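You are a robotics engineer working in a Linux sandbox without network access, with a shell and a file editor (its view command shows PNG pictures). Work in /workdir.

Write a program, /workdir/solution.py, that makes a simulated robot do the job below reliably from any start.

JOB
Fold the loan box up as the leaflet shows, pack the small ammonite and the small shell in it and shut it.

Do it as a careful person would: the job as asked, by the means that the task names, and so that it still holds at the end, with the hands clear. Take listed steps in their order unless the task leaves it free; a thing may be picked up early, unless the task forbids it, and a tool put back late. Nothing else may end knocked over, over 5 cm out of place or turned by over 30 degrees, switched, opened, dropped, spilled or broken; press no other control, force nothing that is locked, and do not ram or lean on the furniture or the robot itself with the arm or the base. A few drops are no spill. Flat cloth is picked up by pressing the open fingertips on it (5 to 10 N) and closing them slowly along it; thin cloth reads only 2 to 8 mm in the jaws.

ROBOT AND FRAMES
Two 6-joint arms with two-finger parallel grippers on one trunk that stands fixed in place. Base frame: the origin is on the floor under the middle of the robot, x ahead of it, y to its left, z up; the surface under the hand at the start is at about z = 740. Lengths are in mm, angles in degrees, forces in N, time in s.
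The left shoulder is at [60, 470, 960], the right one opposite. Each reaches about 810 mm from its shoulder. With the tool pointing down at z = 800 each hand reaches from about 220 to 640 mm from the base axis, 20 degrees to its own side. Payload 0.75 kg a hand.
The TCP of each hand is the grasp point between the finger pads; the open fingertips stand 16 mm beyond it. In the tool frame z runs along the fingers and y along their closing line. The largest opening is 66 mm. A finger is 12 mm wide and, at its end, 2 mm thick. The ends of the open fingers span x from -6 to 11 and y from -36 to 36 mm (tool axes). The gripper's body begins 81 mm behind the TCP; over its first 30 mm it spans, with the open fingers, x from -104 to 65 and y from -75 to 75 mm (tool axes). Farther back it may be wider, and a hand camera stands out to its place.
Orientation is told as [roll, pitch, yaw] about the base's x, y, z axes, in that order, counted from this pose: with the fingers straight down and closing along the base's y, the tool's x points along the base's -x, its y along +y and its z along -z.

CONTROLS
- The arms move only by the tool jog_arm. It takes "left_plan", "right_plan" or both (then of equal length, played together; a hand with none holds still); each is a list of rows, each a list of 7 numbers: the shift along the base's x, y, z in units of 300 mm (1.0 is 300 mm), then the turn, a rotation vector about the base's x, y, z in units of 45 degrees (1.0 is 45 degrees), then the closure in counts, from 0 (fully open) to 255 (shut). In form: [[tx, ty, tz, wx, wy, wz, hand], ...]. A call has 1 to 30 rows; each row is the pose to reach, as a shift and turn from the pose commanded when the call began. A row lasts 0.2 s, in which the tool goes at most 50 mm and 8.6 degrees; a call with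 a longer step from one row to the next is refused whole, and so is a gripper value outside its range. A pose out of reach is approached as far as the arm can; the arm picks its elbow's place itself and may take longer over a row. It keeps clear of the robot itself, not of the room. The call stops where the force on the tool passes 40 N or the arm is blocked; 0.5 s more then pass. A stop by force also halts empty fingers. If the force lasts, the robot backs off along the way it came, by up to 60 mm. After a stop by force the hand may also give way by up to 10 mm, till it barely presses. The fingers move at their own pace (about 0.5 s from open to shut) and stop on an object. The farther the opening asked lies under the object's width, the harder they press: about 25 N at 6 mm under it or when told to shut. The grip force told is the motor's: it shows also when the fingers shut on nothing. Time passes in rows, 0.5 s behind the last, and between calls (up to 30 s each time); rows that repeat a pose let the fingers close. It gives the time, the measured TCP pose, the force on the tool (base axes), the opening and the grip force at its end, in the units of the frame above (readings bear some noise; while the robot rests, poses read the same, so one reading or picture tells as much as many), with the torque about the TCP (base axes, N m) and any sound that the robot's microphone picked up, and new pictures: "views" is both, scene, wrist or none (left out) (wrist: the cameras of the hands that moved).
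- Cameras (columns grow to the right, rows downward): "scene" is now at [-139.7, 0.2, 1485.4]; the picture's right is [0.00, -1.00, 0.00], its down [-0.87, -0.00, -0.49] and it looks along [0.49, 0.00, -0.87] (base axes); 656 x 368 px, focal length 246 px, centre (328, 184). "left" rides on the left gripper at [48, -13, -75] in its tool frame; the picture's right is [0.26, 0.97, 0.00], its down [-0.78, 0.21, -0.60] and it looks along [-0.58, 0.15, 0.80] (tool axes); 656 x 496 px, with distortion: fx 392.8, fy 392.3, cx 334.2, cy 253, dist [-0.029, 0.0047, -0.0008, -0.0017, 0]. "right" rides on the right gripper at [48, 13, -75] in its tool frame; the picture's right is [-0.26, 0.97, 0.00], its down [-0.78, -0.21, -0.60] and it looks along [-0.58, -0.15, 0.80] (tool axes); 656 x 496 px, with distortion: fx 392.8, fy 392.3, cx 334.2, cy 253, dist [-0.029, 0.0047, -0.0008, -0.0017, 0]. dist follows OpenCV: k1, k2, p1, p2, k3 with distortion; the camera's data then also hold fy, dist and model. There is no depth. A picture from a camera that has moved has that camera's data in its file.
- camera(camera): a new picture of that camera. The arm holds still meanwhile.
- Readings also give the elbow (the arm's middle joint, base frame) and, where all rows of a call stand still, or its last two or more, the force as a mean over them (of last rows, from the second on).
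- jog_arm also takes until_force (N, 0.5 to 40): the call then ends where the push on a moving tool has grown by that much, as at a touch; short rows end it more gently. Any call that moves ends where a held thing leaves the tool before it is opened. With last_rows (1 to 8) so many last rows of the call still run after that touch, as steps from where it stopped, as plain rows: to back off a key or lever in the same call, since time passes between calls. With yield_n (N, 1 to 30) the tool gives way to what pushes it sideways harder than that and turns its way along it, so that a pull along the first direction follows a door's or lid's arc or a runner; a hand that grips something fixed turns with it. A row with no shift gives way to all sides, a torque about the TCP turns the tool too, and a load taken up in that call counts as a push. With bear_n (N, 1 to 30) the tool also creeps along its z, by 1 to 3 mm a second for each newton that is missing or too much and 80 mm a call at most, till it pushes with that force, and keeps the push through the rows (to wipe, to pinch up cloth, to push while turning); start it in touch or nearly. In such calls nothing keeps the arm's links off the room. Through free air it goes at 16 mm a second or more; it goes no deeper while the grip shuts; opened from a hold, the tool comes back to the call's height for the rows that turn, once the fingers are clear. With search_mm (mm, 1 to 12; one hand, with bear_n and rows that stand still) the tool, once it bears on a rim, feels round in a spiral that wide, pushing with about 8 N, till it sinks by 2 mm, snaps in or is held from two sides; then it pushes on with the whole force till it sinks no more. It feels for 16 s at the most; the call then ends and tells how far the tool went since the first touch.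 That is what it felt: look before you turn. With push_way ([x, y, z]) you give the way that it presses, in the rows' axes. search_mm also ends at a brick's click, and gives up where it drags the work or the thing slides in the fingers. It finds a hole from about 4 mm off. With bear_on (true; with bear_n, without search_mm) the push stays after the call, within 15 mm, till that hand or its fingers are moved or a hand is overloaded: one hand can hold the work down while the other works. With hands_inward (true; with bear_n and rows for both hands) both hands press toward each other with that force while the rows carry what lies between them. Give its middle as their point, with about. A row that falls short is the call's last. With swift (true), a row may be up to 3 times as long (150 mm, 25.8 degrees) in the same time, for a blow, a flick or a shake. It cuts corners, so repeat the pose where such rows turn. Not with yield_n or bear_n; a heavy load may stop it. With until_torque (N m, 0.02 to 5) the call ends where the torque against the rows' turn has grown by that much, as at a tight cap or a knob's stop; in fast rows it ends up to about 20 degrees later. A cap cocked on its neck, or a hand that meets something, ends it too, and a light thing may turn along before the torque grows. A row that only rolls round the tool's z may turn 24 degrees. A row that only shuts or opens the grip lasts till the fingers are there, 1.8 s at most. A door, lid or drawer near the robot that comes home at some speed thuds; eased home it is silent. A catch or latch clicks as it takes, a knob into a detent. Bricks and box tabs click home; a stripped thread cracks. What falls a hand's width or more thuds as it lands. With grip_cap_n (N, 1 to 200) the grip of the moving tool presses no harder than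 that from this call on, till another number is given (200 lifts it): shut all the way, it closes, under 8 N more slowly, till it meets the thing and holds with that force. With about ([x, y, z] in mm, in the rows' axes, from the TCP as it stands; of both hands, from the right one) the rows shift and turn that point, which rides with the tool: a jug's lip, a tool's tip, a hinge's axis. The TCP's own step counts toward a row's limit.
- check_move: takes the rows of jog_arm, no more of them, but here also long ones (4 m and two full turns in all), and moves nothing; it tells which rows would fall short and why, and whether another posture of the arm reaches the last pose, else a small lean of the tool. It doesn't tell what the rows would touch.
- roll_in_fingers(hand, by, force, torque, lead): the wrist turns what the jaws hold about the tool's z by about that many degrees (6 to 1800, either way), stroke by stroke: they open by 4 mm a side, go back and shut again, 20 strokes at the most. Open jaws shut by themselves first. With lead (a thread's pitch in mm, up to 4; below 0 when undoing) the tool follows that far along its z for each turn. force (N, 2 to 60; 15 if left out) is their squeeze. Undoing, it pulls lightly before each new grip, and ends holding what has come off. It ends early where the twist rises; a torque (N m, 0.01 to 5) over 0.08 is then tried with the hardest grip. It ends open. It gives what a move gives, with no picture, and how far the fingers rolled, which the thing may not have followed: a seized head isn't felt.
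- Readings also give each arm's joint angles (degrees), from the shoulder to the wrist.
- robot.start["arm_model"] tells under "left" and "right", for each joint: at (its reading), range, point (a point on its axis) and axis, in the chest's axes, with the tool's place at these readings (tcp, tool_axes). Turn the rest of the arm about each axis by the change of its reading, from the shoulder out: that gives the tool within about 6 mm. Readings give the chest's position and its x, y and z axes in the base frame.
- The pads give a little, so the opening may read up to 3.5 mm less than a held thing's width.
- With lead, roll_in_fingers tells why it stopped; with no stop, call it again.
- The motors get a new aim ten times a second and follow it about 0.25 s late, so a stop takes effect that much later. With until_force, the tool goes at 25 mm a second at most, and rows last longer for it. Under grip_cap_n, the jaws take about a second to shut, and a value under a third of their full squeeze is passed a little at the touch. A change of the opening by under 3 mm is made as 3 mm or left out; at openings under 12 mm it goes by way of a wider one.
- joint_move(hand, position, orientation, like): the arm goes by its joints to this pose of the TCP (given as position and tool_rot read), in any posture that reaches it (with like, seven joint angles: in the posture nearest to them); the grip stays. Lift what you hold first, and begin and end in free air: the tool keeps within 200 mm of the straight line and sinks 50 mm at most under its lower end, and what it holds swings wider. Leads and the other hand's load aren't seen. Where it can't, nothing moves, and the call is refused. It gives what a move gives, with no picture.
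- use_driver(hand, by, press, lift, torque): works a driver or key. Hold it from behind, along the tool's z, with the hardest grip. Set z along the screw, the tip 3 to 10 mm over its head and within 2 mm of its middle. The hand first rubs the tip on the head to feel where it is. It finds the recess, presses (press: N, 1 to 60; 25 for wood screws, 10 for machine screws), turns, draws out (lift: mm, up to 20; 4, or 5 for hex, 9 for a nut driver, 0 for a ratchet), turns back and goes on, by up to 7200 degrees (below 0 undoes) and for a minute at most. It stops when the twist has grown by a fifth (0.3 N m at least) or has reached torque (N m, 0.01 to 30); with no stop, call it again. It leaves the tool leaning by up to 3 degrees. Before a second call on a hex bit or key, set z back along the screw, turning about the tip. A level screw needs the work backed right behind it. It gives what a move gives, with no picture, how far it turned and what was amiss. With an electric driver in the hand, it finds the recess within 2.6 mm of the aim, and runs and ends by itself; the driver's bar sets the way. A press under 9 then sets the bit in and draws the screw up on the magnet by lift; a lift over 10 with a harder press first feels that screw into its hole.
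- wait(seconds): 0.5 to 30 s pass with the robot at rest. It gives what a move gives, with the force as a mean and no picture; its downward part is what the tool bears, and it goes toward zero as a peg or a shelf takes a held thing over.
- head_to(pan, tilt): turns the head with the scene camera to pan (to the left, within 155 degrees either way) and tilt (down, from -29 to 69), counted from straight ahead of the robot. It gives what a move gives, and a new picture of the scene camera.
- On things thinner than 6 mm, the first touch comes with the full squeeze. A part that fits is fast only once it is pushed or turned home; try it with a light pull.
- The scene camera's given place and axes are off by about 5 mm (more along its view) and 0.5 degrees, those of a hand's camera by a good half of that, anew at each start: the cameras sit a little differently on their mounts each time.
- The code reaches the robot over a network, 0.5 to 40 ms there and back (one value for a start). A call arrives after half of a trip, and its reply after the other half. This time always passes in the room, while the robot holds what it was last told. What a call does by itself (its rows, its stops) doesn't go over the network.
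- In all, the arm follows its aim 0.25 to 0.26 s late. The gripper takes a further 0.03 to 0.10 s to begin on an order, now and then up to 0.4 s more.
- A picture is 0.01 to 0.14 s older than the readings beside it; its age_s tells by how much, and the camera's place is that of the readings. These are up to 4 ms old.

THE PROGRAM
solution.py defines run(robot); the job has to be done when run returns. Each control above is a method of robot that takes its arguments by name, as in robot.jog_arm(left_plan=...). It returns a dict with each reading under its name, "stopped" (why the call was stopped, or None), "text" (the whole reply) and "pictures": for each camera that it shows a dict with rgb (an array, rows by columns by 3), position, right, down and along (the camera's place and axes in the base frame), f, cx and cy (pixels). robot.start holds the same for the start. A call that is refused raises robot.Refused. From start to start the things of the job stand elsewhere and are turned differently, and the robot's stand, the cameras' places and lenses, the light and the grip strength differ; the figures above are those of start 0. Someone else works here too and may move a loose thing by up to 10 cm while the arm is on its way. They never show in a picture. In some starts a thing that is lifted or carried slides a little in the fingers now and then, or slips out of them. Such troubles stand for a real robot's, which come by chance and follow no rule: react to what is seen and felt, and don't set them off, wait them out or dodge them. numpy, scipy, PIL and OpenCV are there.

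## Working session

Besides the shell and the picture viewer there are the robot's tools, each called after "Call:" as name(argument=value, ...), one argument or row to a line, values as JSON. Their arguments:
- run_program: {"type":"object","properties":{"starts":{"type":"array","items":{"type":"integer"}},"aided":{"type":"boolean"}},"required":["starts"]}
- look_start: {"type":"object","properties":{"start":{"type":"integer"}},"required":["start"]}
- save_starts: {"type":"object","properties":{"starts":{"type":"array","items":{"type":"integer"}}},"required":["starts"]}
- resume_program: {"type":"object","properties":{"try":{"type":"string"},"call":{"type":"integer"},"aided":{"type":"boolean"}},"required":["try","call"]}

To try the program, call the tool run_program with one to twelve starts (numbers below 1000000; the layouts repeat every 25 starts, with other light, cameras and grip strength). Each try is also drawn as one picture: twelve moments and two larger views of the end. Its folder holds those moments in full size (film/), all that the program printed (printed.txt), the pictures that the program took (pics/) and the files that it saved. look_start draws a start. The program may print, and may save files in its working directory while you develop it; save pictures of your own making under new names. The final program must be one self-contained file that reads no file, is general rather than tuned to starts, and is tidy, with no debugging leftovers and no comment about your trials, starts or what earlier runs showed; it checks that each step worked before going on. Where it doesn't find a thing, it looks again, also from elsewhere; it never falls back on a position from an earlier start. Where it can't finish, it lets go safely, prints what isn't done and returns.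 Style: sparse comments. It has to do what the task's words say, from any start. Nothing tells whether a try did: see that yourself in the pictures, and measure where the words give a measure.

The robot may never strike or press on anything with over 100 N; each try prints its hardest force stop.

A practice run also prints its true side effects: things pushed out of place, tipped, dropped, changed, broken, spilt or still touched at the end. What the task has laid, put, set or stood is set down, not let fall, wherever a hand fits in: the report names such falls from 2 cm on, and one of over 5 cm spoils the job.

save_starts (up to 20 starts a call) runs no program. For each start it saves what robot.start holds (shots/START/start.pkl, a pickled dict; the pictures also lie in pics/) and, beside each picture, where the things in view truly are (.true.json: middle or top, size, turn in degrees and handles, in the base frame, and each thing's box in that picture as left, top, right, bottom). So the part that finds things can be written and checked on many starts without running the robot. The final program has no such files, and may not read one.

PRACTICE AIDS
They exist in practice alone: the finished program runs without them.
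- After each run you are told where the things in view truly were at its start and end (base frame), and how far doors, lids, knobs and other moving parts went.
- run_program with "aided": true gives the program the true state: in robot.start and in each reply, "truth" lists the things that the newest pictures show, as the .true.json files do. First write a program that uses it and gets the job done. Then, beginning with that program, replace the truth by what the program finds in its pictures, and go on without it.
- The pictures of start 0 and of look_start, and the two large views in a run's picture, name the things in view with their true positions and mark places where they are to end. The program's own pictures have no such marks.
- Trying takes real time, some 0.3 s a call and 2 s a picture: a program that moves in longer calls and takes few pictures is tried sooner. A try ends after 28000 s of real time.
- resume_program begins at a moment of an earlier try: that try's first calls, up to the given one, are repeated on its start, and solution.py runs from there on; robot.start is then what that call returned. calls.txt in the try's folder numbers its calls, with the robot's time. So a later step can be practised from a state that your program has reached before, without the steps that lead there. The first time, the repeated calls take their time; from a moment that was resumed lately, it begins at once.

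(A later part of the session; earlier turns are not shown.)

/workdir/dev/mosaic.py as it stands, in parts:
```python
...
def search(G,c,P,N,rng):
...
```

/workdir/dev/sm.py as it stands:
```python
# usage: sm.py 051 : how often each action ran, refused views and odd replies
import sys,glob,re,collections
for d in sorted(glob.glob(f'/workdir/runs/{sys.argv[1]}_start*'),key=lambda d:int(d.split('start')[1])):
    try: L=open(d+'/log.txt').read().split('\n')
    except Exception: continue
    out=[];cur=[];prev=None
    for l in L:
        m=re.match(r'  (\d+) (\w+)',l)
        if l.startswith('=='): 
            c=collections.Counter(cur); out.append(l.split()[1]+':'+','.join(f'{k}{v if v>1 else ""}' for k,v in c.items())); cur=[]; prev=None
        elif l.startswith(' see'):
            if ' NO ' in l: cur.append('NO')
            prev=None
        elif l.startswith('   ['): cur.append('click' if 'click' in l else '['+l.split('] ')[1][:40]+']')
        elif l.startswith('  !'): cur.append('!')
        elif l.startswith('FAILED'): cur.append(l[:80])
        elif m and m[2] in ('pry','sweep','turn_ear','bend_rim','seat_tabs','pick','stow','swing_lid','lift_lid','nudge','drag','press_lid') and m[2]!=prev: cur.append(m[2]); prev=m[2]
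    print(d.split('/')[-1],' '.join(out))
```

```bash
cd /workdir && python3 dev/sm.py 057 | cut -c1-420; tail -8 runs/057_start3/log.txt | cut -c1-200;  grep -A70 "== s6" runs/057_start15/log.txt | cut -c1-250 | tail -32
```

```text
057_start3 s1: end:pick,FAILED Trouble('the fossils are not out of the way')
057_start9 s1: s2:pick s3:drag2 s4:pry2,sweep2,drag s5:drag,turn_ear4 s6:pry,sweep s7:bend_rim,seat_tabs2,click s8:drag2,pry3,sweep3 s9:drag,pick2,stow2 s10:lift_lid,swing_lid
057_start14 s1:NO s2:pick s3:drag s4:pry2,sweep2,drag s5:drag2,turn_ear4 s6:pry,sweep end:bend_rim,[stopped in row 2 (left hand): the held t],seat_tabs2,[right hand out of reach, approached as f]2,FAILED     ~~~~~~~~~~~~~~~~~~^^^^^^^^^^^^^^^^^^^^^^^^^^^^^^^^^^^^^^^^^^^^^^^^^^^
057_start15 s1:NO4 s2:pick s3:drag2,NO9 s4:pry2,sweep2,drag2 s5:drag,turn_ear4 s6:pry,sweep end:bend_rim,[stopped in row 2 (left hand): the held t]2,seat_tabs,[right hand out of reach, approached as f]2,FAILED     ~~~~~~~~~~~~~~~~~~^^^^^^^^^^^^^^^^^^^^^^^^^^^^^^^^^^^^^^^^^^^^^^^^^^^
057_start16 s1:NO s2:pick s3:drag s4:pry2,sweep2,drag2 s5:drag2,turn_ear4 s6:pry,sweep end:bend_rim,[stopped in row 2 (left hand): the held t]4,seat_tabs2,[right hand out of reach, approached as f]66,[stopped in row 2 (right hand): the force],FAILED     ~~~~~~~~~~~~~~~~~~^^^^^^^^^^^^^^^^^^^^^^^^^^^^^^^^^^^^^^^^^^^^^^^^^^^
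057_start17 s1: s2:pick s3:drag2 s4:pry2,sweep2,drag s5:drag,turn_ear4 s6:pry,sweep end:bend_rim,[stopped in row 2 (left hand): the held t]2,seat_tabs2,[right hand out of reach, approached as f]2,FAILED     ~~~~~~~~~~~~~~~~~~^^^^^^^^^^^^^^^^^^^^^^^^^^^^^^^^^^^^^^^^^^^^^^^^^^^
057_start18 s1: s2:pick s3:drag2 s4:pry3,sweep3,drag s5:drag2,turn_ear4 s6:pry,sweep end:bend_rim,[stopped in row 2 (left hand): the held t]2,seat_tabs2,[stopped in row 3 (left hand): the held t],click,[right hand out of reach, approached as f]2,FAILED     ~~~~~~~~~~~~~~~~~~^^^^^^^^^^^^^^^^^^^^^^^^^^^^^^^^^^^^^^^^^^^^^^^^^^^
057_start19 s1: s2:pick s3:drag2,NO8 s4:pry2,sweep2,drag2 s5:drag2,turn_ear4 s6:pry,sweep end:bend_rim,[stopped in row 2 (left hand): the held t]2,seat_tabs,[right hand out of reach, approached as f]2,FAILED     ~~~~~~~~~~~~~~~~~~^^^^^^^^^^^^^^^^^^^^^^^^^^^^^^^^^^^^^^^^^^^^^^^^^^^
  70 pick   l tip[ -71.7 -254.2    4.3] e[-2.4 -2.   0.1] F[-1.5 -0.1  0.7] g44.6
  71 set_aside shell=(565,236,776) 
  72 set_down shell=(564,232,761)  l tip[  23.1 -346.4   13.6] e[-0.2  1.2  1.4] F[ 0.1 -1.1  0.5] g44.6
  73 set_down shell=(563,233,751)  l tip[  25.3 -346.     3.9] e[1.7 1.6 0.7] F[5.6 0.5 5.5] g44.6
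  74 set_down   l tip[  26.2 -345.8   -0.2] e[ 2.5  1.8 -3.3] F[2.3 0.5 1.3] g56.5
  75 set_down   l tip[  24.2 -346.6   70.4] e[ 0.7  1.  -2.7] F[-0.4  0.  -1.8] g56.5
FAILED Trouble('the fossils are not out of the way')
== end call 75 t=155
  286 insist front=90 top=88 inner=36 NS=89 FS=89  l tip[-47.  -53.2  32.5] e[-1.9 -0.2  3.6] F[ 1.2 -2.2  3.1] g36.0 r tip[ 1.9 49.7  4.9] e[ 1.   1.3 -0.1] F[ 1.1 -0.9 22.6] g12.2
   [287] stopped in row 2 (left hand): the held thing left the tool; the commanded pose is now the measured one
  287 insist top=95 inner=47 NFE=91 FFE=91  l tip[-46.6 -56.9  24.8] e[-1.4 -0.9  3.9] F[-0.3 -0.9  1.2] g29.0 r tip[ 1.7 49.9  5.6] e[0.8 1.6 0.6] F[1.2 0.7 4. ] g12.5
  288 insist inner=44 back=1  l tip[-46.8 -55.7  27.5] e[-1.7  0.3  6.5] F[ 3.2 -6.5 -2. ] g29.8 r tip[ 1.5 49.7  5.3] e[0.7 1.3 0.3] F[ 2.8  5.4 23.6] g12.5
   [289] stopped in row 2 (left hand): the held thing left the tool; the commanded pose is now the measured one
  289 insist top=98 inner=54 box=(352,5,-180) <90.5 98.0 53.6 tab 30.6,3.6 G3.6>  l tip[-47.9 -59.2  24.4] e[-2.9 -0.4 12.5] F[ 1.1 -1.3 -0.8] g22.2 r tip[ 1.1 49.5  5.6] e[0.3 1.2 0.6] F[-0.2  0.5  3.3] g12.5
  290 insist  <90.5 97.8 53.4 tab 31.0,3.8 G6.0>  l tip[-49.2 -58.3  23.7] e[-4.1  0.4 11.7] F[ 2.3 -5.5  7.2] g22.8 r tip[ 0.9 49.5  5.2] e[0.1 1.1 0.2] F[ 1.9  2.6 20.6] g12.5
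  291 insist top=96 inner=62 <89.6 96.5 61.5 tab 25.5,1.8 G25.8>  l tip[-49.7 -60.5  23.2] e[-4.4  3.  15.3] F[-0.6 -0.3  2.6] g18.8 r tip[ 0.9 49.5  5.2] e[0.1 1.1 0.2] F[-0.9  4.6 22.7] g12.5
  292 insist box=(352,4,180) <89.3 96.6 61.7 tab 25.3,1.8 G13.5>  l tip[-49.8 -60.6  23.3] e[-4.5  4.8 15.3] F[-1.8  1.9  1.5] g18.8 r tip[ 0.8 49.5  5.2] e[-0.   1.1  0.2] F[ 1.3  2.9 22.3] g12.5
  293 let_go  <88.8 96.4 63.1 tab 24.3,1.7 G12.5>  r tip[-2.5 44.5 42.3] e[-3.2 -3.6  7.2] F[-1.6 -1.4 -2.7] g12.5
  294 seat_tabs  <88.8 96.3 63.2 tab 24.3,1.7 G11.9>  r tip[ 59.1 -67.7  71.4] e[-2.7 -4.   9.3] F[0.8 5.2 1. ] g0.0
  295 seat_tabs  <88.8 96.3 63.2 tab 24.3,1.7 G12.4>  r tip[ 62.1 -62.8  60.2] e[ 0.1  0.8 -1.9] F[-0.8 -1.1  0.9] g0.0
  296 seat_tabs  <88.8 96.3 63.2 tab 24.3,1.7 G12.2>  r tip[ 61.8 -63.5  61.4] e[-0.2 -0.  -0.7] F[1.  4.4 0.5] g0.0
  297 insist  <88.8 96.2 63.4 tab 24.2,1.6 G15.6>  l tip[-50.5 -59.8  23. ] e[-5.2  5.5 15. ] F[-2.6  2.9 -1.1] g18.2 r tip[ 63.3 -61.7  50.3] e[ 1.3  1.8 -1.8] F[ 0.7  0.8 11.5] g0.0
  298 insist  <88.8 96.2 63.4 tab 24.2,1.6 G15.2>  l tip[-50.5 -59.9  23. ] e[-5.2  5.4 15. ] F[-2.   2.1 -1.1] g18.2 r tip[ 63.3 -61.8  50.3] e[ 1.3  1.7 -1.8] F[ 0.4  0.3 11.5] g0.0
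  299 insist  <88.8 96.2 63.4 tab 24.2,1.6 G15.0>  l tip[-50.5 -59.9  23. ] e[-5.2  5.4 15. ] F[-2.7  1.9 -1.1] g18.2 r tip[ 63.3 -61.8  50.3] e[ 1.3  1.7 -1.8] F[ 1.1  0.9 11.7] g0.0
  300 insist inner=64 <88.8 96.2 63.5 tab 24.1,1.6 G15.1>  l tip[-50.5 -59.8  23. ] e[-5.2  5.5 15. ] F[-1.4  1.9 -1.1] g18.2 r tip[ 63.4 -61.7  50.2] e[ 1.4  1.7 -1.9] F[ 0.4  2.1 16. ] g0.0
   [301] right hand out of reach, approached as far as the arm can: row 1 (row 1: the arm would meet the robot's body; short by 9.0 mm and 1.0 degrees)
  301 insist  <88.8 96.2 63.5 tab 24.1,1.6 G15.1>  l tip[-50.5 -59.8  23. ] e[-5.2  5.5 15. ] F[-2.7  1.4 -0.2] g18.2 r tip[ 63.5 -61.8  50.1] e[ 1.4  1.7 -2. ] F[-2.2 -0.2 18.6] g0.0
   [302] right hand out of reach, approached as far as the arm can: row 1 (row 1: the arm would meet the robot's body; short by 41.0 mm and 5.0 degrees)
  302 insist  <88.8 96.2 63.5 tab 24.1,1.6 G15.4>  l tip[-50.5 -59.8  23. ] e[-5.2  5.5 15. ] F[-2.3  1.9 -2.2] g18.2 r tip[ 63.5 -61.7  50.1] e[ 1.4  1.7 -1.9] F[-0.9 -0.9 18.4] g0.0
FAILED     ~~~~~~~~~~~~~~~~~~^^^^^^^^^^^^^^^^^^^^^^^^^^^^^^^^^^^^^^^^^^^^^^^^^^^^^^^^^^^^^^^^^^^^^^^^^^^^^^^^^^^
  File "solution.py", line 1673, in f
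    r=getattr(s.r,name)(**kw); s.n+=1; s.see(r); s.t=r.get('time',s.t); s.pics+=bool(r.get('pictures'))
           ~~~~~~~~~~~~^^
Refused: row 1 steps farther than a row can; nothing moved

== end call 302 t=669
```

```bash
cd /workdir && for n in 15 16 17 19 14 18 9; do echo "--- $n"; grep -A45 "== s6" runs/057_start$n/log.txt | sed 's/ r tip.*//; s/stopped in row . (left hand): the held thing left.*/LEFT/; s/ [NF][FB]E=[0-9]*//g; s/ [NF]S=[0-9]*//g; s/  */ /g' | awk '/bend_rim front/||/see/||/insist/||/LEFT/||/let_go/{print} /let_go/{exit}' | cut -c1-150; done
```

```text
--- 15
 272 bend_rim front=7 top=92 inner=12 l tip[ -45.5 -118.3 7.5] e[-0.6 -1.4 -1.1] F[ 3.9 -5.9 7.6] g2.5
 274 bend_rim front=32 top=66 inner=6 l tip[ -45.4 -110.6 27.8] e[-0.3 -1.6 -2.3] F[-4.2 3.7 -2.3] g2.2
 275 bend_rim front=28 top=54 l tip[ -45.4 -110.3 28.1] e[-0.3 -1.4 -2. ] F[-0.4 0.8 -1.1] g30.2
 see278 l 30 ok 196 248 0 box[5.4 3.3] -0.6 front=27~0(28) top=49~4(54) inner=12~4(6)~3(86)
 282 insist front=88 top=50 l tip[-46.2 -53. 61. ] e[-1.1 -1.1 1.5] F[ 2.5 -3.9 1.3] g51.8
 283 insist front=90 top=58 inner=12 l tip[-46.9 -49.8 55.7] e[-1.7 0.2 3.4] F[ 2.9 -3.6 1.8] g48.8
 284 insist front=87 top=81 inner=14 l tip[-47. -51.8 46.4] e[-1.9 -1.6 1.9] F[ 2. -2.3 3.4] g43.0
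 285 insist inner=25 l tip[-47.1 -51.1 43. ] e[-2. -0. 4.3] F[ 1.7 -3.2 6. ] g41.0
 286 insist front=90 top=88 inner=36 l tip[-47. -53.2 32.5] e[-1.9 -0.2 3.6] F[ 1.2 -2.2 3.1] g36.0
 [287] LEFT
 287 insist top=95 inner=47 l tip[-46.6 -56.9 24.8] e[-1.4 -0.9 3.9] F[-0.3 -0.9 1.2] g29.0
 288 insist inner=44 back=1 l tip[-46.8 -55.7 27.5] e[-1.7 0.3 6.5] F[ 3.2 -6.5 -2. ] g29.8
 [289] LEFT
 289 insist top=98 inner=54 box=(352,5,-180) <90.5 98.0 53.6 tab 30.6,3.6 G3.6> l tip[-47.9 -59.2 24.4] e[-2.9 -0.4 12.5] F[ 1.1 -1.3 -0.8] g22.2
 290 insist <90.5 97.8 53.4 tab 31.0,3.8 G6.0> l tip[-49.2 -58.3 23.7] e[-4.1 0.4 11.7] F[ 2.3 -5.5 7.2] g22.8
 291 insist top=96 inner=62 <89.6 96.5 61.5 tab 25.5,1.8 G25.8> l tip[-49.7 -60.5 23.2] e[-4.4 3. 15.3] F[-0.6 -0.3 2.6] g18.8
 292 insist box=(352,4,180) <89.3 96.6 61.7 tab 25.3,1.8 G13.5> l tip[-49.8 -60.6 23.3] e[-4.5 4.8 15.3] F[-1.8 1.9 1.5] g18.8
 293 let_go <88.8 96.4 63.1 tab 24.3,1.7 G12.5> 
--- 16
 266 bend_rim front=9 top=84 inner=24 l tip[ -46.1 -118.6 9.1] e[-1.2 -1.7 0.4] F[ 4.4 -6.8 8.3] g2.9
 268 bend_rim front=34 top=61 inner=12 l tip[ -45.7 -110.3 29. ] e[-0.7 -1.3 -1.1] F[-2.5 2.4 -0.9] g2.3
 269 bend_rim front=29 top=48 inner=17 l tip[ -45.7 -110.4 29. ] e[-0.7 -1.4 -1.1] F[-0.4 -0.2 0.1] g30.2
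 see272 l 30 ok 203 229 0 box[6. 4.2] -0.1 front=28~1(29) top=52~4(48) inner=14~5(17)~3(86)
 276 insist front=90 l tip[-45.9 -52.2 59.8] e[-0.9 -0.2 0.4] F[ 2.5 -4.2 1.3] g52.2
 277 insist inner=30 l tip[-46.1 -50.6 53.7] e[-1.2 -0.6 1.4] F[ 1.5 -2.8 1.9] g49.0
 278 insist front=88 top=61 inner=37 l tip[-46.5 -51.7 44.8] e[-1.4 -1.4 0.4] F[ 1.5 -1.7 4.6] g43.2
 279 insist top=78 inner=39 l tip[-46.5 -54.2 36.9] e[-1.5 -2.9 -1.8] F[ 2.1 -4.1 2.8] g40.3
 280 insist top=89 inner=42 l tip[-45.5 -54.3 27.8] e[-0.5 -1.2 -1.1] F[ 1.6 -2.1 3.6] g37.4
 [281] LEFT
 281 insist front=90 top=97 inner=47 l tip[-45.4 -56.7 21.2] e[-0.5 -0.7 0.3] F[ 0.6 -0.4 2.7] g29.3
 282 insist l tip[-45.3 -56.1 21.8] e[-0.3 -0.2 0.9] F[-2.5 2.2 -3.8] g29.9
 [283] LEFT
 283 insist inner=57 <90.4 97.8 56.9 tab 28.2,2.4 G3.7> l tip[-46.9 -59.1 19.2] e[-1.8 -0.3 7.3] F[-0.5 0.3 3.5] g22.9
 284 insist <90.3 97.8 57.0 tab 28.1,2.4 G4.0> l tip[-46.9 -59. 19.1] e[-1.8 -0.2 7.2] F[ 1.8 -3.1 0.9] g22.9
 285 insist inner=64 <88.8 95.6 63.9 tab 24.3,1.7 G25.1> l tip[-47.3 -60.6 19.2] e[-2.2 3. 11.3] F[-1.2 0.9 1.4] g19.7
 286 insist top=95 <88.7 95.3 64.4 tab 24.1,1.8 G13.6> l tip[-47.3 -60.7 19.3] e[-2.2 4.7 11.4] F[-1.9 2.9 1.5] g19.7
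 287 let_go <88.8 95.2 64.8 tab 23.9,1.6 G13.4> 
--- 17
 263 bend_rim front=42 inner=10 l tip[ -46.1 -106.8 33.2] e[-1. 1.1 -0. ] F[ 2. -1.3 1.3] g2.4
 264 bend_rim front=7 top=94 inner=13 l tip[ -46.4 -117.9 7.5] e[-1.5 -1. -1.2] F[ 1.9 -3.6 4.5] g2.4
 266 bend_rim front=36 top=60 inner=9 l tip[ -46.3 -109.1 29.8] e[-1.3 -0.1 -0.3] F[-3.1 2.5 -1.4] g2.4
 267 bend_rim front=28 top=54 l tip[ -45.9 -108.6 30. ] e[-0.9 0.3 -0.1] F[-3.7 3. -0.7] g30.4
 see270 l 30 ok 223 239 0 box[1.7 8.5] 0.4 front=27~0(28) top=51~4(54) inner=14~4(10)~3(86)
 274 insist front=90 top=50 l tip[-46.6 -51. 59.3] e[-1.5 1. -0. ] F[ 2.3 -3.9 1. ] g51.6
 275 insist top=55 inner=18 l tip[-46.8 -50. 53.3] e[-1.7 0. 1. ] F[ 1.5 -2.7 0.8] g48.8
 276 insist front=87 top=74 inner=23 l tip[-47.1 -52.2 44.8] e[-2.1 -1.9 0.4] F[ 2.3 -3.2 3.1] g43.2
 277 insist top=89 inner=26 l tip[-47.2 -53.3 36.7] e[-2.2 -2. -1.9] F[ 1.8 -2.4 4. ] g40.0
 278 insist top=96 inner=31 l tip[-46.9 -53.6 28.8] e[-1.9 -0.5 -0.2] F[ 1.2 -1.6 3.2] g36.8
 [279] LEFT
 279 insist front=89 inner=46 l tip[-47.8 -56.6 21.3] e[-2.7 -0.6 0.3] F[ 1.7 -0.5 2. ] g30.4
 280 insist top=93 inner=38 l tip[-48.3 -56.4 30.5] e[-3. -0.5 9.6] F[-1.4 -1.4 0.1] g30.4
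 [281] LEFT
 281 insist top=96 inner=52 <89.7 96.4 51.7 tab 33.3,5.7 G0.6> l tip[-51.5 -59. 25.6] e[-6.3 -0.5 13.7] F[1.1 0.7 3.4] g24.0
 282 insist inner=50 <89.7 96.4 49.8 tab 34.7,6.7 G1.8> l tip[-51.7 -58.5 25.8] e[-6.4 0. 13.9] F[ 3.1 -4. 3. ] g24.0
 283 insist inner=62 <89.5 96.3 62.0 tab 25.3,1.8 G18.8> l tip[-52.4 -61.6 26. ] e[-7. 1.8 18.1] F[ 1.2 -0.8 4.1] g17.2
 284 insist <89.2 96.5 62.1 tab 25.0,1.8 G13.7> l tip[-52.5 -61.8 26. ] e[-7.1 3.5 18.1] F[-1.6 1.4 4.7] g17.2
 285 let_go <89.1 96.4 62.8 tab 24.5,1.6 G12.3> 
--- 19
 274 bend_rim front=7 top=96 inner=10 l tip[ -46.6 -118.2 6.8] e[-1.6 -1.3 -1.9] F[-0.3 -2.8 4.1] g2.2
 276 bend_rim front=35 top=62 inner=7 l tip[ -46.7 -109.9 29.4] e[-1.6 -1. -0.7] F[-6. 4.9 -1.9] g2.2
 277 bend_rim front=29 top=55 l tip[ -45.1 -110. 30.1] e[-0.1 -1.1 0. ] F[-3.1 3.3 -1.7] g30.2
 see280 l 30 ok 191 225 0 box[-3.7 6.9] 0.4 front=28~0(29) top=49~4(55) inner=14~4(6)~3(87)
 284 insist front=90 top=50 l tip[-47.1 -51.4 61.2] e[-2.1 0.5 1.7] F[ 1.8 -4.5 1. ] g52.6
 285 insist top=56 inner=12 l tip[-47.5 -49.2 54.2] e[-2.4 0.8 1.9] F[ 1.8 -4.2 2.3] g46.9
 286 insist top=76 inner=16 l tip[-47.9 -50.2 45.2] e[-2.9 -0. 0.8] F[ 0.5 -2.7 3.9] g43.8
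 287 insist top=89 inner=18 l tip[-47.8 -51.3 39.6] e[-2.7 -0.1 0.9] F[ 0.6 -2.5 3.7] g41.0
 288 insist top=98 inner=24 l tip[-47.5 -52.7 30.7] e[-2.5 0.3 1.8] F[ 1.9 -3.1 6.3] g36.2
 [289] LEFT
 289 insist inner=43 l tip[-47.4 -56.9 23.3] e[-2.4 -0.9 2.4] F[ 0.8 -0.9 1.1] g28.6
 290 insist l tip[-47.6 -56.3 23.2] e[-2.6 -0.4 2.2] F[-2.6 0.6 5.6] g28.6
 [291] LEFT
 291 insist inner=55 <90.5 98.3 54.9 tab 29.4,2.9 G4.2> l tip[-48.6 -58.7 18.8] e[-3.5 0. 6.8] F[ 0.3 -0.5 3.9] g23.4
 292 insist <90.5 98.1 55.0 tab 29.5,3.0 G4.4> l tip[-48.9 -58.4 18.7] e[-3.7 0.2 6.7] F[-1.2 -1.8 5.4] g23.4
 293 insist top=96 inner=63 <88.8 96.0 63.4 tab 24.4,1.7 G28.0> l tip[-49. -60.7 19.2] e[-3.8 2.8 11.3] F[-2.5 0.8 0.6] g19.4
 294 insist <88.7 95.7 63.8 tab 24.3,1.8 G13.1> l tip[-49. -60.7 19.2] e[-3.8 4.7 11.3] F[-3.4 3.2 -0.8] g19.5
 295 let_go <88.8 95.7 64.2 tab 24.0,1.6 G13.2> 
--- 14
 242 bend_rim front=44 inner=12 l tip[ -45.2 -105.8 34.5] e[-0.2 1.2 0.2] F[ 1. -2.5 2.6] g2.2
 243 bend_rim front=9 top=74 inner=30 l tip[ -45.7 -119.6 9.8] e[-0.8 -2.7 1.1] F[ 3.9 -6.3 9. ] g3.8
 244 bend_rim front=5 top=89 inner=21 
 245 bend_rim front=33 top=61 inner=12 l tip[ -45.6 -110.8 29.9] e[-0.7 -1.7 -0.3] F[-1.5 2.4 0.2] g2.4
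 246 bend_rim front=28 top=46 l tip[ -45.8 -109.8 29.9] e[-0.8 -0.9 -0.2] F[-2.7 2.6 -0. ] g30.2
 see249 l 30 ok 211 232 0 box[4. 5.4] 0.9 front=27~1(28) top=48~4(46) inner=14~5(15)~3(86)
 253 insist front=90 l tip[-46.5 -51.8 58.3] e[-1.5 0.1 -1.2] F[ 2.7 -4.4 1.7] g52.6
 254 insist top=51 inner=23 l tip[-46.3 -50.1 53.7] e[-1.3 -0.2 1.4] F[ 2.7 -3.6 2.1] g49.7
 255 insist top=64 inner=32 l tip[-46.7 -50.6 45.3] e[-1.7 -0.4 0.8] F[ 1.8 -3.2 3.6] g43.7
 256 insist top=81 l tip[-46.6 -52.8 37.2] e[-1.6 -1.6 -1.5] F[ 1.8 -3.6 2.6] g40.8
 257 insist top=93 inner=36 l tip[-46.3 -53.6 28.6] e[-1.2 -0.6 -0.4] F[ 2.9 -3.2 3.4] g36.0
 258 insist top=98 inner=43 l tip[-46.6 -56.1 22.6] e[-1.5 -0.1 1.7] F[-0.5 -0.4 6.7] g30.2
 [259] LEFT
 259 insist inner=58 <90.5 97.8 58.4 tab 27.0,1.8 G6.3> l tip[-47.2 -60.3 18.1] e[-2.3 -1.4 6.1] F[ 0.4 -0.6 0.7] g22.6
 260 insist <90.5 97.7 58.6 tab 26.9,1.8 G6.8> l tip[-47.6 -60.1 18. ] e[-2.6 -1.2 6. ] F[-0.4 -3.1 4.2] g22.6
 261 insist top=94 inner=67 <88.8 93.7 66.7 tab 23.6,1.7 G28.5> l tip[-47.9 -61.9 18.2] e[-2.8 1.7 10.3] F[-0.2 -0.5 2.1] g19.7
 262 insist <88.8 92.9 67.7 tab 23.4,1.7 G14.1> l tip[-48. -61.9 18.3] e[-2.9 3.5 10.3] F[-1.8 2.8 -0. ] g19.7
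 263 let_go top=92 inner=69 <88.8 92.5 68.6 tab 23.0,1.6 G12.9> 
--- 18
 306 bend_rim front=3 top=98 inner=12 l tip[ -45.3 -118.5 4. ] e[-0.5 -1.5 -4.7] F[ 3.6 -4.8 5.1] g2.4
 308 bend_rim front=32 top=65 inner=7 l tip[ -45.2 -111. 27.7] e[-0.3 -1.9 -2.5] F[-2.5 2.1 -0.8] g2.4
 309 bend_rim front=24 top=56 l tip[ -44.9 -110.7 27.6] e[-0. -1.7 -2.5] F[-0.6 1.7 -1.3] g30.5
 see312 l 30 ok 216 237 0 box[-7. 4.6] 0.7 front=23~0(24) top=52~4(56) inner=14~5(7)~3(86)
 316 insist l tip[-46.6 -54.1 58.5] e[-1.5 -2.1 -0.9] F[ 2.5 -4. 1.1] g52.1
 317 insist front=89 top=59 inner=14 l tip[-46.7 -50.4 53.3] e[-1.6 -0.4 1. ] F[ 2.4 -3.7 2.1] g49.1
 318 insist front=87 top=82 inner=16 l tip[-47. -52.5 43.3] e[-2. -2.3 -1.2] F[ 2.2 -2.4 3.4] g43.5
 319 insist top=95 inner=18 l tip[-47.1 -52.6 36.4] e[-2.1 -1.4 -2.3] F[ 1.6 -2.9 2.5] g40.5
 320 insist inner=28 l tip[-47.5 -54.2 32.5] e[-2.5 -1.2 3.5] F[ 4. -5. 9.3] g36.7
 321 insist front=90 top=98 inner=42 l tip[-47.2 -56. 23. ] e[-2.1 -0. 2. ] F[-0.5 1.5 6.5] g30.5
 [322] LEFT
 322 insist inner=60 <89.5 97.8 59.9 tab 25.7,1.8 G2.3> l tip[-46.3 -59.6 12.5] e[-1.3 -0.8 0.5] F[ 1.3 -0.1 3.1] g23.8
 323 insist <89.4 97.3 59.9 tab 26.2,2.1 G2.9> l tip[-46.4 -59.4 12.7] e[-1.4 -0.6 0.7] F[-2.1 -0.1 -2.8] g24.0
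 324 insist top=90 inner=72 <88.7 90.3 71.5 tab 22.4,1.7 G19.8> l tip[-47.2 -60.8 13.8] e[-2.2 2.8 5.8] F[-2.5 2.4 -0.4] g20.2
 325 insist <88.7 89.7 72.4 tab 22.2,1.7 G11.7> l tip[-47.3 -61. 13.7] e[-2.2 4.5 5.8] F[-2.1 2.8 0.3] g20.5
 326 let_go box=(363,0,178) <88.7 89.4 73.2 tab 21.7,1.6 G10.6> 
--- 9
 279 bend_rim front=5 top=87 inner=24 l tip[ -45.5 -118.5 6.4] e[-0.6 -1.6 -2.3] F[ 2.3 -4.5 4.4] g2.7
 281 bend_rim front=34 top=57 inner=16 l tip[ -45.4 -110.3 29.6] e[-0.5 -1.3 -0.5] F[-2.8 3.4 -1.9] g2.3
 282 bend_rim front=25 top=50 l tip[ -45.6 -109.8 30.7] e[-0.6 -0.9 0.5] F[-2.6 3.8 -1.4] g30.4
 see285 l 30 ok 223 223 0 box[-2.7 5.6] 0.5 front=24~0(25) top=52~4(50) inner=15~4(18)~3(86)
 289 insist front=88 top=46 l tip[-47. -53.3 58.7] e[-2. -1.3 -0.7] F[ 2.3 -4. 0.9] g52.1
 290 insist inner=31 l tip[-47.6 -50.6 53.1] e[-2.5 -0.6 0.8] F[ 1.1 -3.7 2.5] g49.0
 291 insist top=63 inner=38 l tip[-47.4 -52.4 43.8] e[-2.3 -2. -0.6] F[ 0.3 -2.5 3.4] g42.9
 292 insist front=86 top=78 inner=40 l tip[-47.5 -54.4 36.1] e[-2.5 -3.1 -2.5] F[ 1.9 -3. 3.4] g40.3
 293 insist top=89 inner=43 l tip[-46.7 -55.3 27. ] e[-1.7 -2.1 -1.9] F[ 1.3 -2.6 3.6] g37.2
 294 insist front=90 top=97 inner=49 <90.2 97.1 48.8 tab 34.9,6.4 G0.4> l tip[-46.9 -57.4 19.6] e[-1.9 -1.4 -1.4] F[-0.4 2.2 3.5] g29.6
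 295 insist inner=59 <90.2 97.6 59.3 tab 26.4,1.8 G7.1> l tip[-47.6 -59.6 16.1] e[-2.5 -0.8 4.1] F[-0.5 -0.5 12.4] g22.4
 296 insist top=93 inner=67 <88.8 93.2 67.3 tab 23.5,1.7 G28.7> l tip[-47.4 -61. 16.2] e[-2.2 2.7 8.3] F[-1.3 1.7 6.5] g19.8
 297 insist <88.8 92.7 68.1 tab 23.2,1.7 G13.2> l tip[-47.4 -61. 16.2] e[-2.1 4.5 8.3] F[-2.7 3.9 5.5] g20.1
 298 let_go inner=69 <88.8 92.4 68.7 tab 23.0,1.6 G13.6> 
```

```bash
cd /workdir && for d in runs/05[012]_start*; do grep -q "== s6" $d/log.txt || continue; echo -n "$(basename $d): "; grep -A48 "== s6" $d/log.txt | awk '/see/{s++} s>=1&&(/insist/||/let_go/||/click/){print} /click/{exit} s>1{exit}' | python3 -c "
import sys,re
t=i='';out=[]
for l in sys.stdin:
    if 'click' in l: out.append('CLICK'); continue
    a=re.search(r'top=(\d+)',l); b=re.search(r'inner=(\d+)',l); t=a[1] if a else t; i=b[1] if b else i
    g=re.search(r'l tip\[ *\S+ +\S+ +(\S+) ?\].*? g(\S+)',l)
    out.append(('LG' if 'let_go' in l else '')+f'{t}/{i}'+(f'(z{float(g[1]):.0f} g{float(g[2]):.0f})' if g else ''))
print(' '.join(out[-9:]))"; done; echo; grep -A75 "== s6" runs/057_start9/log.txt | sed 's/stopped in row . (left hand): the held thing left.*/LEFT/; s/ [NF][FB]E=[0-9]*//g; s/ [NF]S=[0-9]*//g; s/  */ /g; s/ e\[[^]]*\]//g' | awk '/let_go/{s=1} s&&(/insist/||/\[[0-9]*\] /){print} /s7/{exit}' | cut -c1-170;  echo; grep -A85 "== s6" runs/057_start14/log.txt | sed 's/stopped in row . (left hand): the held thing left.*/LEFT/; s/ [NF][FB]E=[0-9]*//g; s/ [NF]S=[0-9]*//g; s/  */ /g; s/ e\[[^]]*\]//g' | awk '/let_go/{s=1} s&&(/insist/||/see/||/\[[0-9]*\] /){print} /s7/{exit}' | cut -c1-150 | awk 'NR<9||NR>18'
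```

```text
050_start1: 28/86(z41 g37) 38/97(z29 g32) 43/105(z24 g26) 50/109(z21 g20) 63/114(z17 g11) LG66/114 68/112 79/101 CLICK
051_start0: 34/95(z32 g33) 36/103(z28 g28) 44/108(z27 g21) 57/112(z22 g14) LG64/116 64/116 67/113 76/104 CLICK
051_start4: 34/95(z32 g34) 37/104(z29 g27) 44/110(z28 g20) 56/110(z25 g16) LG68/112 68/112 68/112 73/107 CLICK
051_start5: 42/76(z38 g36) 40/89(z33 g31) 40/100(z31 g25) 45/108(z30 g19) 56/108(z27 g15) LG70/110 74/107 78/102 CLICK
051_start6: 33/82(z39 g38) 33/96(z33 g33) 33/102(z30 g30) 40/106(z28 g24) 50/109(z25 g19) LG65/114 67/114 77/104 CLICK
051_start7: 46/79(z35 g37) 42/94(z30 g31) 46/103(z24 g25) 53/108(z20 g19) 64/116(z18 g9) LG66/113 68/113 76/105 CLICK
052_start10: 41/89(z33 g32) 41/100(z30 g27) 43/107(z29 g21) 54/109(z26 g16) LG67/113 67/113 70/110 76/104 CLICK
052_start11: 69/86(z20 g24) 72/101(z18 g13) 72/101(z18 g13) 72/103(z18 g12) LG72/109 72/107 72/107 74/107 CLICK
052_start12: 54/70(z34 g36) 52/84(z28 g31) 56/99(z18 g25) 60/108(z15 g16) 66/114(z13 g9) LG66/114 66/114 71/109 CLICK
052_start13: 34/67(z47 g41) 24/90(z41 g37) 26/100(z34 g34) 29/104(z31 g30) 37/108(z30 g23) 48/108(z26 g20) LG69/111 71/109 CLICK
052_start14: 64/113(z20 g10) 66/113(z20 g8) LG66/113 66/113 66/113 66/113 70/107(z20 g12) 70/107(z20 g16) 70/107(z20 g30)
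052_start2: 39/79(z38 g37) 36/90(z34 g33) 36/101(z33 g27) 36/106(z32 g22) 48/106(z29 g19) LG69/111 71/109 80/101 CLICK
052_start8: 36/106(z34 g22) 54/106(z28 g17) LG70/106 70/106 70/106 70/106 70/106(z20 g12) 70/106(z20 g16) 70/106(z20 g30)

 300 insist <88.8 92.0 69.3 tab 22.8,1.6 G16.0> l tip[-47.2 -61.4 15.8] F[-1.3 3.6 2. ] g19.8 r tip[ 63.4 -62.7 49.8] F[ 1. 1.2 11.2] g0.0
 301 insist <88.8 92.0 69.3 tab 22.8,1.6 G16.0> l tip[-47.2 -61.4 15.8] F[-2.7 4.8 3. ] g19.8 r tip[ 63.4 -62.8 49.9] F[ 0.7 1.7 13.7] g0.0
 302 insist <88.8 92.0 69.3 tab 22.8,1.6 G16.0> l tip[-47.2 -61.4 15.8] F[-2.9 3.7 2.4] g19.8 r tip[ 63.4 -62.8 49.9] F[-0.6 1.3 12.9] g0.0
 303 insist <88.8 92.0 69.3 tab 22.8,1.6 G15.7> l tip[-47.2 -61.4 15.8] F[-2.4 3.6 2.1] g19.8 r tip[ 63.5 -62.8 49.7] F[-0.5 0.4 17. ] g0.0
 304 insist <88.8 92.0 69.4 tab 22.7,1.6 G16.1> l tip[-47.2 -61.5 15.7] F[-2.1 4.4 0.4] g19.8 r tip[ 63.6 -63. 49.6] F[-0.8 -0. 23.2] g0.0
 305 insist <88.8 92.0 69.4 tab 22.7,1.6 G15.9> l tip[-47.2 -61.5 15.7] F[-1.5 4.4 1.2] g19.8 r tip[ 63.6 -63. 49.6] F[-0.2 -0.2 23.1] g0.0
 306 insist <88.8 91.9 69.4 tab 22.8,1.6 G16.5> l tip[-47.2 -61.4 15.8] F[-1.2 2.2 1.5] g19.8 r tip[ 63.3 -62.8 49.8] F[ 1.1 -0.2 12.8] g0.0
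 307 insist <88.8 91.9 69.4 tab 22.8,1.6 G15.8> l tip[-47.2 -61.5 15.8] F[-1.7 2.8 3.1] g19.8 r tip[ 63.3 -62.8 49.8] F[-0.4 -0.4 12. ] g0.0
 308 insist <88.8 91.9 69.4 tab 22.8,1.6 G15.4> l tip[-47.2 -61.5 15.8] F[-1.3 3.8 2.5] g19.8 r tip[ 63.3 -62.8 49.8] F[-0.4 -0.4 12.6] g0.0
 309 insist <88.8 91.9 69.5 tab 22.7,1.6 G15.7> l tip[-47.2 -61.5 15.8] F[-2. 3.9 2.3] g19.8 r tip[ 63.4 -62.9 49.7] F[ 0.1 2.6 16.5] g0.0
 310 insist <88.8 91.9 69.5 tab 22.7,1.6 G16.3> l tip[-47.2 -61.5 15.7] F[-1.6 3.8 -0.1] g19.8 r tip[ 63.5 -63. 49.7] F[-0.3 0.6 25.2] g0.0
 311 insist <88.8 91.9 69.5 tab 22.7,1.6 G16.1> l tip[-47.3 -61.5 15.7] F[-2.3 4.8 0.3] g19.8 r tip[ 63.5 -63.1 49.7] F[-0.6 -0.9 23.6] g0.0
 312 insist <88.8 91.9 69.5 tab 22.7,1.6 G15.9> l tip[-47.2 -61.5 15.8] F[-0.9 3.7 2.9] g19.8 r tip[ 63.3 -62.8 49.8] F[ 2. 2.9 12.9] g0.0
 313 insist <88.8 91.9 69.5 tab 22.7,1.6 G16.2> l tip[-47.2 -61.5 15.8] F[-2.2 3.9 2.6] g19.8 r tip[ 63.3 -62.9 49.8] F[ 1. 1.2 12.7] g0.0
 314 insist <88.8 91.8 69.6 tab 22.7,1.6 G15.9> l tip[-47.2 -61.5 15.8] F[-2.2 2. 2.7] g19.8 r tip[ 63.3 -62.9 49.8] F[ 0.4 1.2 12.8] g0.0
 315 insist <88.8 91.8 69.6 tab 22.7,1.6 G16.0> l tip[-47.2 -61.5 15.8] F[-2.1 3.2 2.9] g19.8 r tip[ 63.4 -62.9 49.8] F[ 0.8 1.6 16.8] g0.0
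 316 insist <88.8 91.8 69.6 tab 22.7,1.6 G15.4> l tip[-47.3 -61.6 15.7] F[-1.4 3.3 -0.2] g19.8 r tip[ 63.5 -63.1 49.7] F[-1. -0.7 23.9] g0.0
 317 insist <88.8 91.8 69.6 tab 22.7,1.6 G15.9> l tip[-47.3 -61.6 15.7] F[-2.1 3.4 0. ] g19.8 r tip[ 63.5 -63.1 49.7] F[-0.6 -1. 25.4] g0.0
 318 insist <88.8 91.8 69.6 tab 22.7,1.6 G15.9> l tip[-47.3 -61.6 15.7] F[-1.9 2.9 2. ] g19.8 r tip[ 63.5 -63.1 49.7] F[-0.6 -0.1 24.2] g0.0
 319 insist top=95 inner=60 <88.6 95.0 60.3 tab 27.7,3.4 G1.5> l tip[-47.2 -62.2 15.9] F[-0.4 3.4 -0.1] g30.0 r tip[ 63.5 -63.1 49.6] F[-0.3 -1.2 20.2] g0.0
 332 insist l tip[-46.7 -52.2 58.8] F[ 1.1 -4.1 1.6] g52.1 r tip[-1. 50. 4.3] F[ 0. -0. 21.9] g12.2
 333 insist l tip[-46.6 -51.5 52. ] F[ 2.1 -4.3 0.8] g49.4 r tip[-1. 50. 4.3] F[-1.9 0.4 21.4] g12.2
 334 insist top=53 inner=51 l tip[-46.5 -53.2 43.1] F[ 1.1 -3.6 3.2] g43.3 r tip[-1. 50. 4.3] F[-0.6 -0.4 20.7] g12.2
 335 insist front=86 top=63 inner=55 l tip[-46.4 -54.3 37.1] F[ 1.7 -3.9 3.2] g40.3 r tip[-1. 50. 4.3] F[-0.5 -1.7 21.4] g12.2
 336 insist top=76 inner=58 l tip[-45.7 -55.1 27.2] F[ 1.4 -2.9 2.4] g36.1 r tip[-1. 50. 4.3] F[-0.3 -0.9 21.7] g12.2
 337 insist front=88 top=86 inner=63 <87.9 85.9 62.7 tab 32.7,7.8 G1.0> l tip[-44.9 -58.1 19.4] F[-1.2 1.5 3. ] g28.5 r tip[-1. 50. 4.3] F[ 0.4 -0.2 22. ] g12.2
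 338 insist top=92 inner=69 <88.8 92.1 68.8 tab 23.2,1.7 G0.6> l tip[-45.5 -60. 10.3] F[-1.6 1.9 3.1] g23.2 r tip[-1. 50. 4.3] F[-0.1 -1.3 21.6] g12.2
 339 insist top=75 inner=96 <89.0 74.9 95.6 tab 14.8,1.4 G8.3> l tip[-45.4 -63.3 10.8] F[-0.9 2.4 1.6] g15.2 r tip[-1.1 50. 4.2] F[ 0.4 -0.5 22. ] g12.2
 340 insist <89.0 74.7 95.9 tab 14.7,1.4 G9.5> l tip[-45.4 -63.4 10.7] F[-2.4 4.3 1.1] g15.6 r tip[-1. 50. 4.3] F[-0.6 -0.7 23.3] g12.2
 347 insist front=90 inner=106 box=(354,8,180) <89.8 74.1 106.2 tab 6.2,0.6 G14.2> l tip[-45.4 -66.3 10.6] F[-1. 1.7 0.3] g8.7 r tip[ 63.9 -61.7 51.7] F[0.5 3.4 9.9] g0.0
 348 insist <89.8 74.2 106.0 tab 6.3,0.5 G14.5> l tip[-45.5 -66.3 10.6] F[-1.8 1.9 -1.5] g8.7 r tip[ 63.8 -61.8 51.7] F[ 1.8 3.9 10.1] g0.0
 349 insist <89.8 74.4 105.9 tab 6.2,0.5 G14.3> l tip[-45.5 -66.3 10.6] F[-2.8 3.4 -0.8] g8.7 r tip[ 63.8 -61.9 51.7] F[ 1.1 4.5 11. ] g0.0
 350 insist top=76 <89.8 75.6 104.7 tab 6.2,0.4 G14.3> l tip[-45.5 -66.4 10.5] F[-1.9 1.8 0.3] g8.7 r tip[ 63.8 -62.2 51.7] F[-0.4 1.7 17.2] g0.0
 [351] heard: click, click
 351 insist top=81 inner=100 <89.6 80.8 99.7 tab 6.2,-0.2 G14.5> l tip[-45.6 -66.4 10.5] F[-1.8 1.9 0.1] g8.7 r tip[ 63.9 -62. 51. ] F[-0.8 1.3 23.4] g0.0
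 352 insist top=88 inner=91 <89.6 88.2 90.9 tab 7.5,-1.0 G0.1> l tip[-45.8 -66.6 10.5] F[-1.4 0.9 -1.4] g11.8 r tip[ 64.1 -61.7 50. ] F[-0.3 1.4 22. ] g0.0
 353 insist <89.6 89.1 90.0 tab 7.5,-1.1 G0.0> l tip[-46.3 -66.7 10.5] F[-1.5 1.6 -0.1] g15.6 r tip[ 64.1 -61.6 49.9] F[ 0. 1.3 20.5] g0.0
 354 insist <89.5 89.3 89.9 tab 7.4,-1.1 G0.0> l tip[-46.8 -66.6 10.5] F[-2.5 2.4 -0.9] g29.6 r tip[ 64.1 -61.8 49.9] F[-0.2 -0. 20.4] g0.0

 269 insist top=88 inner=75 box=(351,-3,178) <88.7 88.4 74.7 tab 21.3,1.5 G16.3> l tip[-49.6 -62. 19.4] F[-1.2 1.3 -3.5] g18.5 r tip[ 62. -62.4 50.3] 
 270 insist <88.7 88.4 74.7 tab 21.3,1.5 G16.3> l tip[-49.6 -62.1 19.4] F[-1.6 0.7 -4.4] g18.5 r tip[ 62. -62.4 50.3] F[-0. 0.8 9.5] g0.0
 271 insist <88.7 88.4 74.8 tab 21.2,1.5 G15.3> l tip[-49.5 -62.2 19.4] F[-0.9 0.4 -3.9] g18.5 r tip[ 62. -62.4 50.3] F[ 0.3 -0.4 11.3] g0.0
 272 insist <88.7 88.4 74.8 tab 21.2,1.5 G16.2> l tip[-49.5 -62.2 19.4] F[-0.3 1.4 -3.7] g18.5 r tip[ 61.9 -62.4 50.2] F[-0.4 2.7 16. ] g0.0
 273 insist <88.7 88.4 74.8 tab 21.2,1.5 G16.2> l tip[-49.5 -62.3 19.4] F[-1.3 1. -3.9] g18.5 r tip[ 61.9 -62.4 50.2] F[-0. 0.8 25. ] g0.0
 274 insist <88.7 88.4 74.8 tab 21.2,1.5 G15.8> l tip[-49.5 -62.3 19.4] F[-1. 1.2 -4. ] g18.5 r tip[ 61.9 -62.4 50.2] F[-0.2 -0.1 23.9] g0.0
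 275 insist <88.7 88.3 74.8 tab 21.3,1.6 G15.4> l tip[-49.4 -62.4 19.4] F[-1.9 2.3 -3.5] g18.2 r tip[ 62. -62.5 50.3] F[ 1. 0.1 10.1] g0.0
 276 insist <88.7 88.3 74.8 tab 21.3,1.6 G16.4> l tip[-49.5 -62.5 19.4] F[-1. 1.5 -4.1] g18.2 r tip[ 61.9 -62.6 50.2] F[ 3. -0.7 13.1] g0.0
 287 insist <88.7 88.2 75.0 tab 21.2,1.5 G15.3> l tip[-49.6 -62.9 19.2] F[-0.6 1.4 -3.4] g18.2 r tip[ 62. -62.7 50.3] F[ 0.6 1.6 20. ] g0.0
 288 insist <88.6 89.3 73.5 tab 21.6,1.6 G0.0> l tip[-49.2 -63.1 19.2] F[-0.5 1.8 -0.8] g30.2 r tip[ 61.5 -62.6 49.9] F[ 0.3 2. 19.7] g0.0
 see292 l 30 ok 217 215 9 box[4.4 6.3] 1.1 front=51~1(51) top=54~14(55) inner=68~19(43)~3(89)~2(86)
 see297 l 30 ok 191 198 0 box[4.7 5.9] 1.1 inner=68~3(43)~3(86)
 301 insist l tip[-46.4 -51.5 59.4] F[ 1.6 -2.5 1.3] g51.8 r tip[ 1.3 50.2 4.2] F[ 2.4 1.9 23.6] g11.0
 302 insist front=87 l tip[-46.4 -51.2 52.5] F[ 1.1 -3.3 1.7] g49.2 r tip[ 1.3 50.2 4.2] F[ 1.3 2.4 22.8] g11.0
 303 insist top=51 inner=53 l tip[-46.8 -52.9 43.8] F[ 1.7 -3.2 3. ] g43.2 r tip[ 1.3 50.2 4.2] F[ 0.8 1.5 23.5] g11.0
 304 insist top=60 inner=60 l tip[-46.7 -53.7 37.2] F[ 0.9 -2.7 3. ] g40.3 r tip[ 1.3 50.2 4.2] F[ 0.7 0.8 22.6] g11.0
 305 insist top=72 inner=62 l tip[-45.4 -55. 27.3] F[ 1.9 -3.2 2.4] g37.2 r tip[ 1.3 50.2 4.2] F[ 1.3 2. 22.5] g11.0
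 306 insist top=84 inner=65 <87.9 84.5 64.7 tab 32.2,7.6 G0.9> l tip[-45.7 -57.7 18.6] F[-0.8 1. 3.2] g30.0 r tip[ 1.3 50.2 4.2] F[ 0.6 3. 22.8] g11.0
 307 insist front=89 top=89 inner=72 <88.6 88.9 71.5 tab 23.6,2.3 G0.5> l tip[-45. -59.3 9.9] F[-0.7 1.9 2.9] g24.2 r tip[ 1.3 50.2 4.2] F[ 1.7 1.9 22
 308 insist top=75 inner=95 <89.2 75.0 94.9 tab 15.3,1.4 G24.4> l tip[-45. -62.7 10.2] F[-0.7 1.4 2.9] g15.8 r tip[ 1.2 50.2 4.2] F[ 2.9 2.5 24.3] g11
 309 insist inner=98 <89.1 73.6 97.7 tab 14.0,1.4 G9.8> l tip[-45.2 -63.3 10.1] F[-3.1 2.9 1.1] g15.1 r tip[ 1.3 50.2 4.2] F[ 1.2 3.1 24.6] g11.0
 316 insist inner=106 <89.8 74.4 105.8 tab 6.3,0.5 G21.4> l tip[-44.7 -67. 9.9] F[-0. 0.9 -1.5] g8.4 r tip[ 62.2 -63.2 51.9] F[0.2 2.4 8.5] g0.0
 317 insist top=75 <89.8 75.3 105.0 tab 6.2,0.4 G21.5> l tip[-44.9 -67.2 9.8] F[-1.1 0. -1.9] g8.4 r tip[ 62.2 -63.8 52. ] F[-0.2 0.1 12.9] g0.0
 318 insist <89.8 75.4 104.9 tab 6.2,0.4 G21.6> l tip[-45.1 -67.2 9.8] F[-0.6 1. -1.6] g8.4 r tip[ 62. -63.9 52. ] F[ 0.8 0.9 12.1] g0.0
 319 insist <89.8 75.5 104.8 tab 6.2,0.4 G22.2> l tip[-45.2 -67.2 9.8] F[-0.6 0.6 -1.9] g8.4 r tip[ 62.1 -63.8 51.9] F[-1.2 0. 17.5] g0.0
 [320] right hand out of reach, approached as far as the arm can: row 1 (row 1: the arm would meet the robot's body; short by 13.0 mm and 2.0 degrees)
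 320 insist <89.8 75.6 104.7 tab 6.2,0.4 G21.5> l tip[-45.2 -67.2 9.8] F[-1.1 1. -2.2] g8.4 r tip[ 62.1 -63.8 51.9] F[-0.2 3.2 18.1] g0.0
 [321] right hand out of reach, approached as far as the arm can: row 1 (row 1: the arm would meet the robot's body; short by 42.0 mm and 5.0 degrees)
 321 insist <89.8 75.6 104.7 tab 6.2,0.4 G21.6> l tip[-45.2 -67.2 9.8] F[-0.3 -0.1 -2.4] g8.4 r tip[ 62.1 -63.8 51.8] F[ 0.3 3.3 18.4] g0.0
 r=getattr(s.r,name)(**kw); s.n+=1; s.see(r); s.t=r.get('time',s.t); s.pics+=bool(r.get('pictures'))
```

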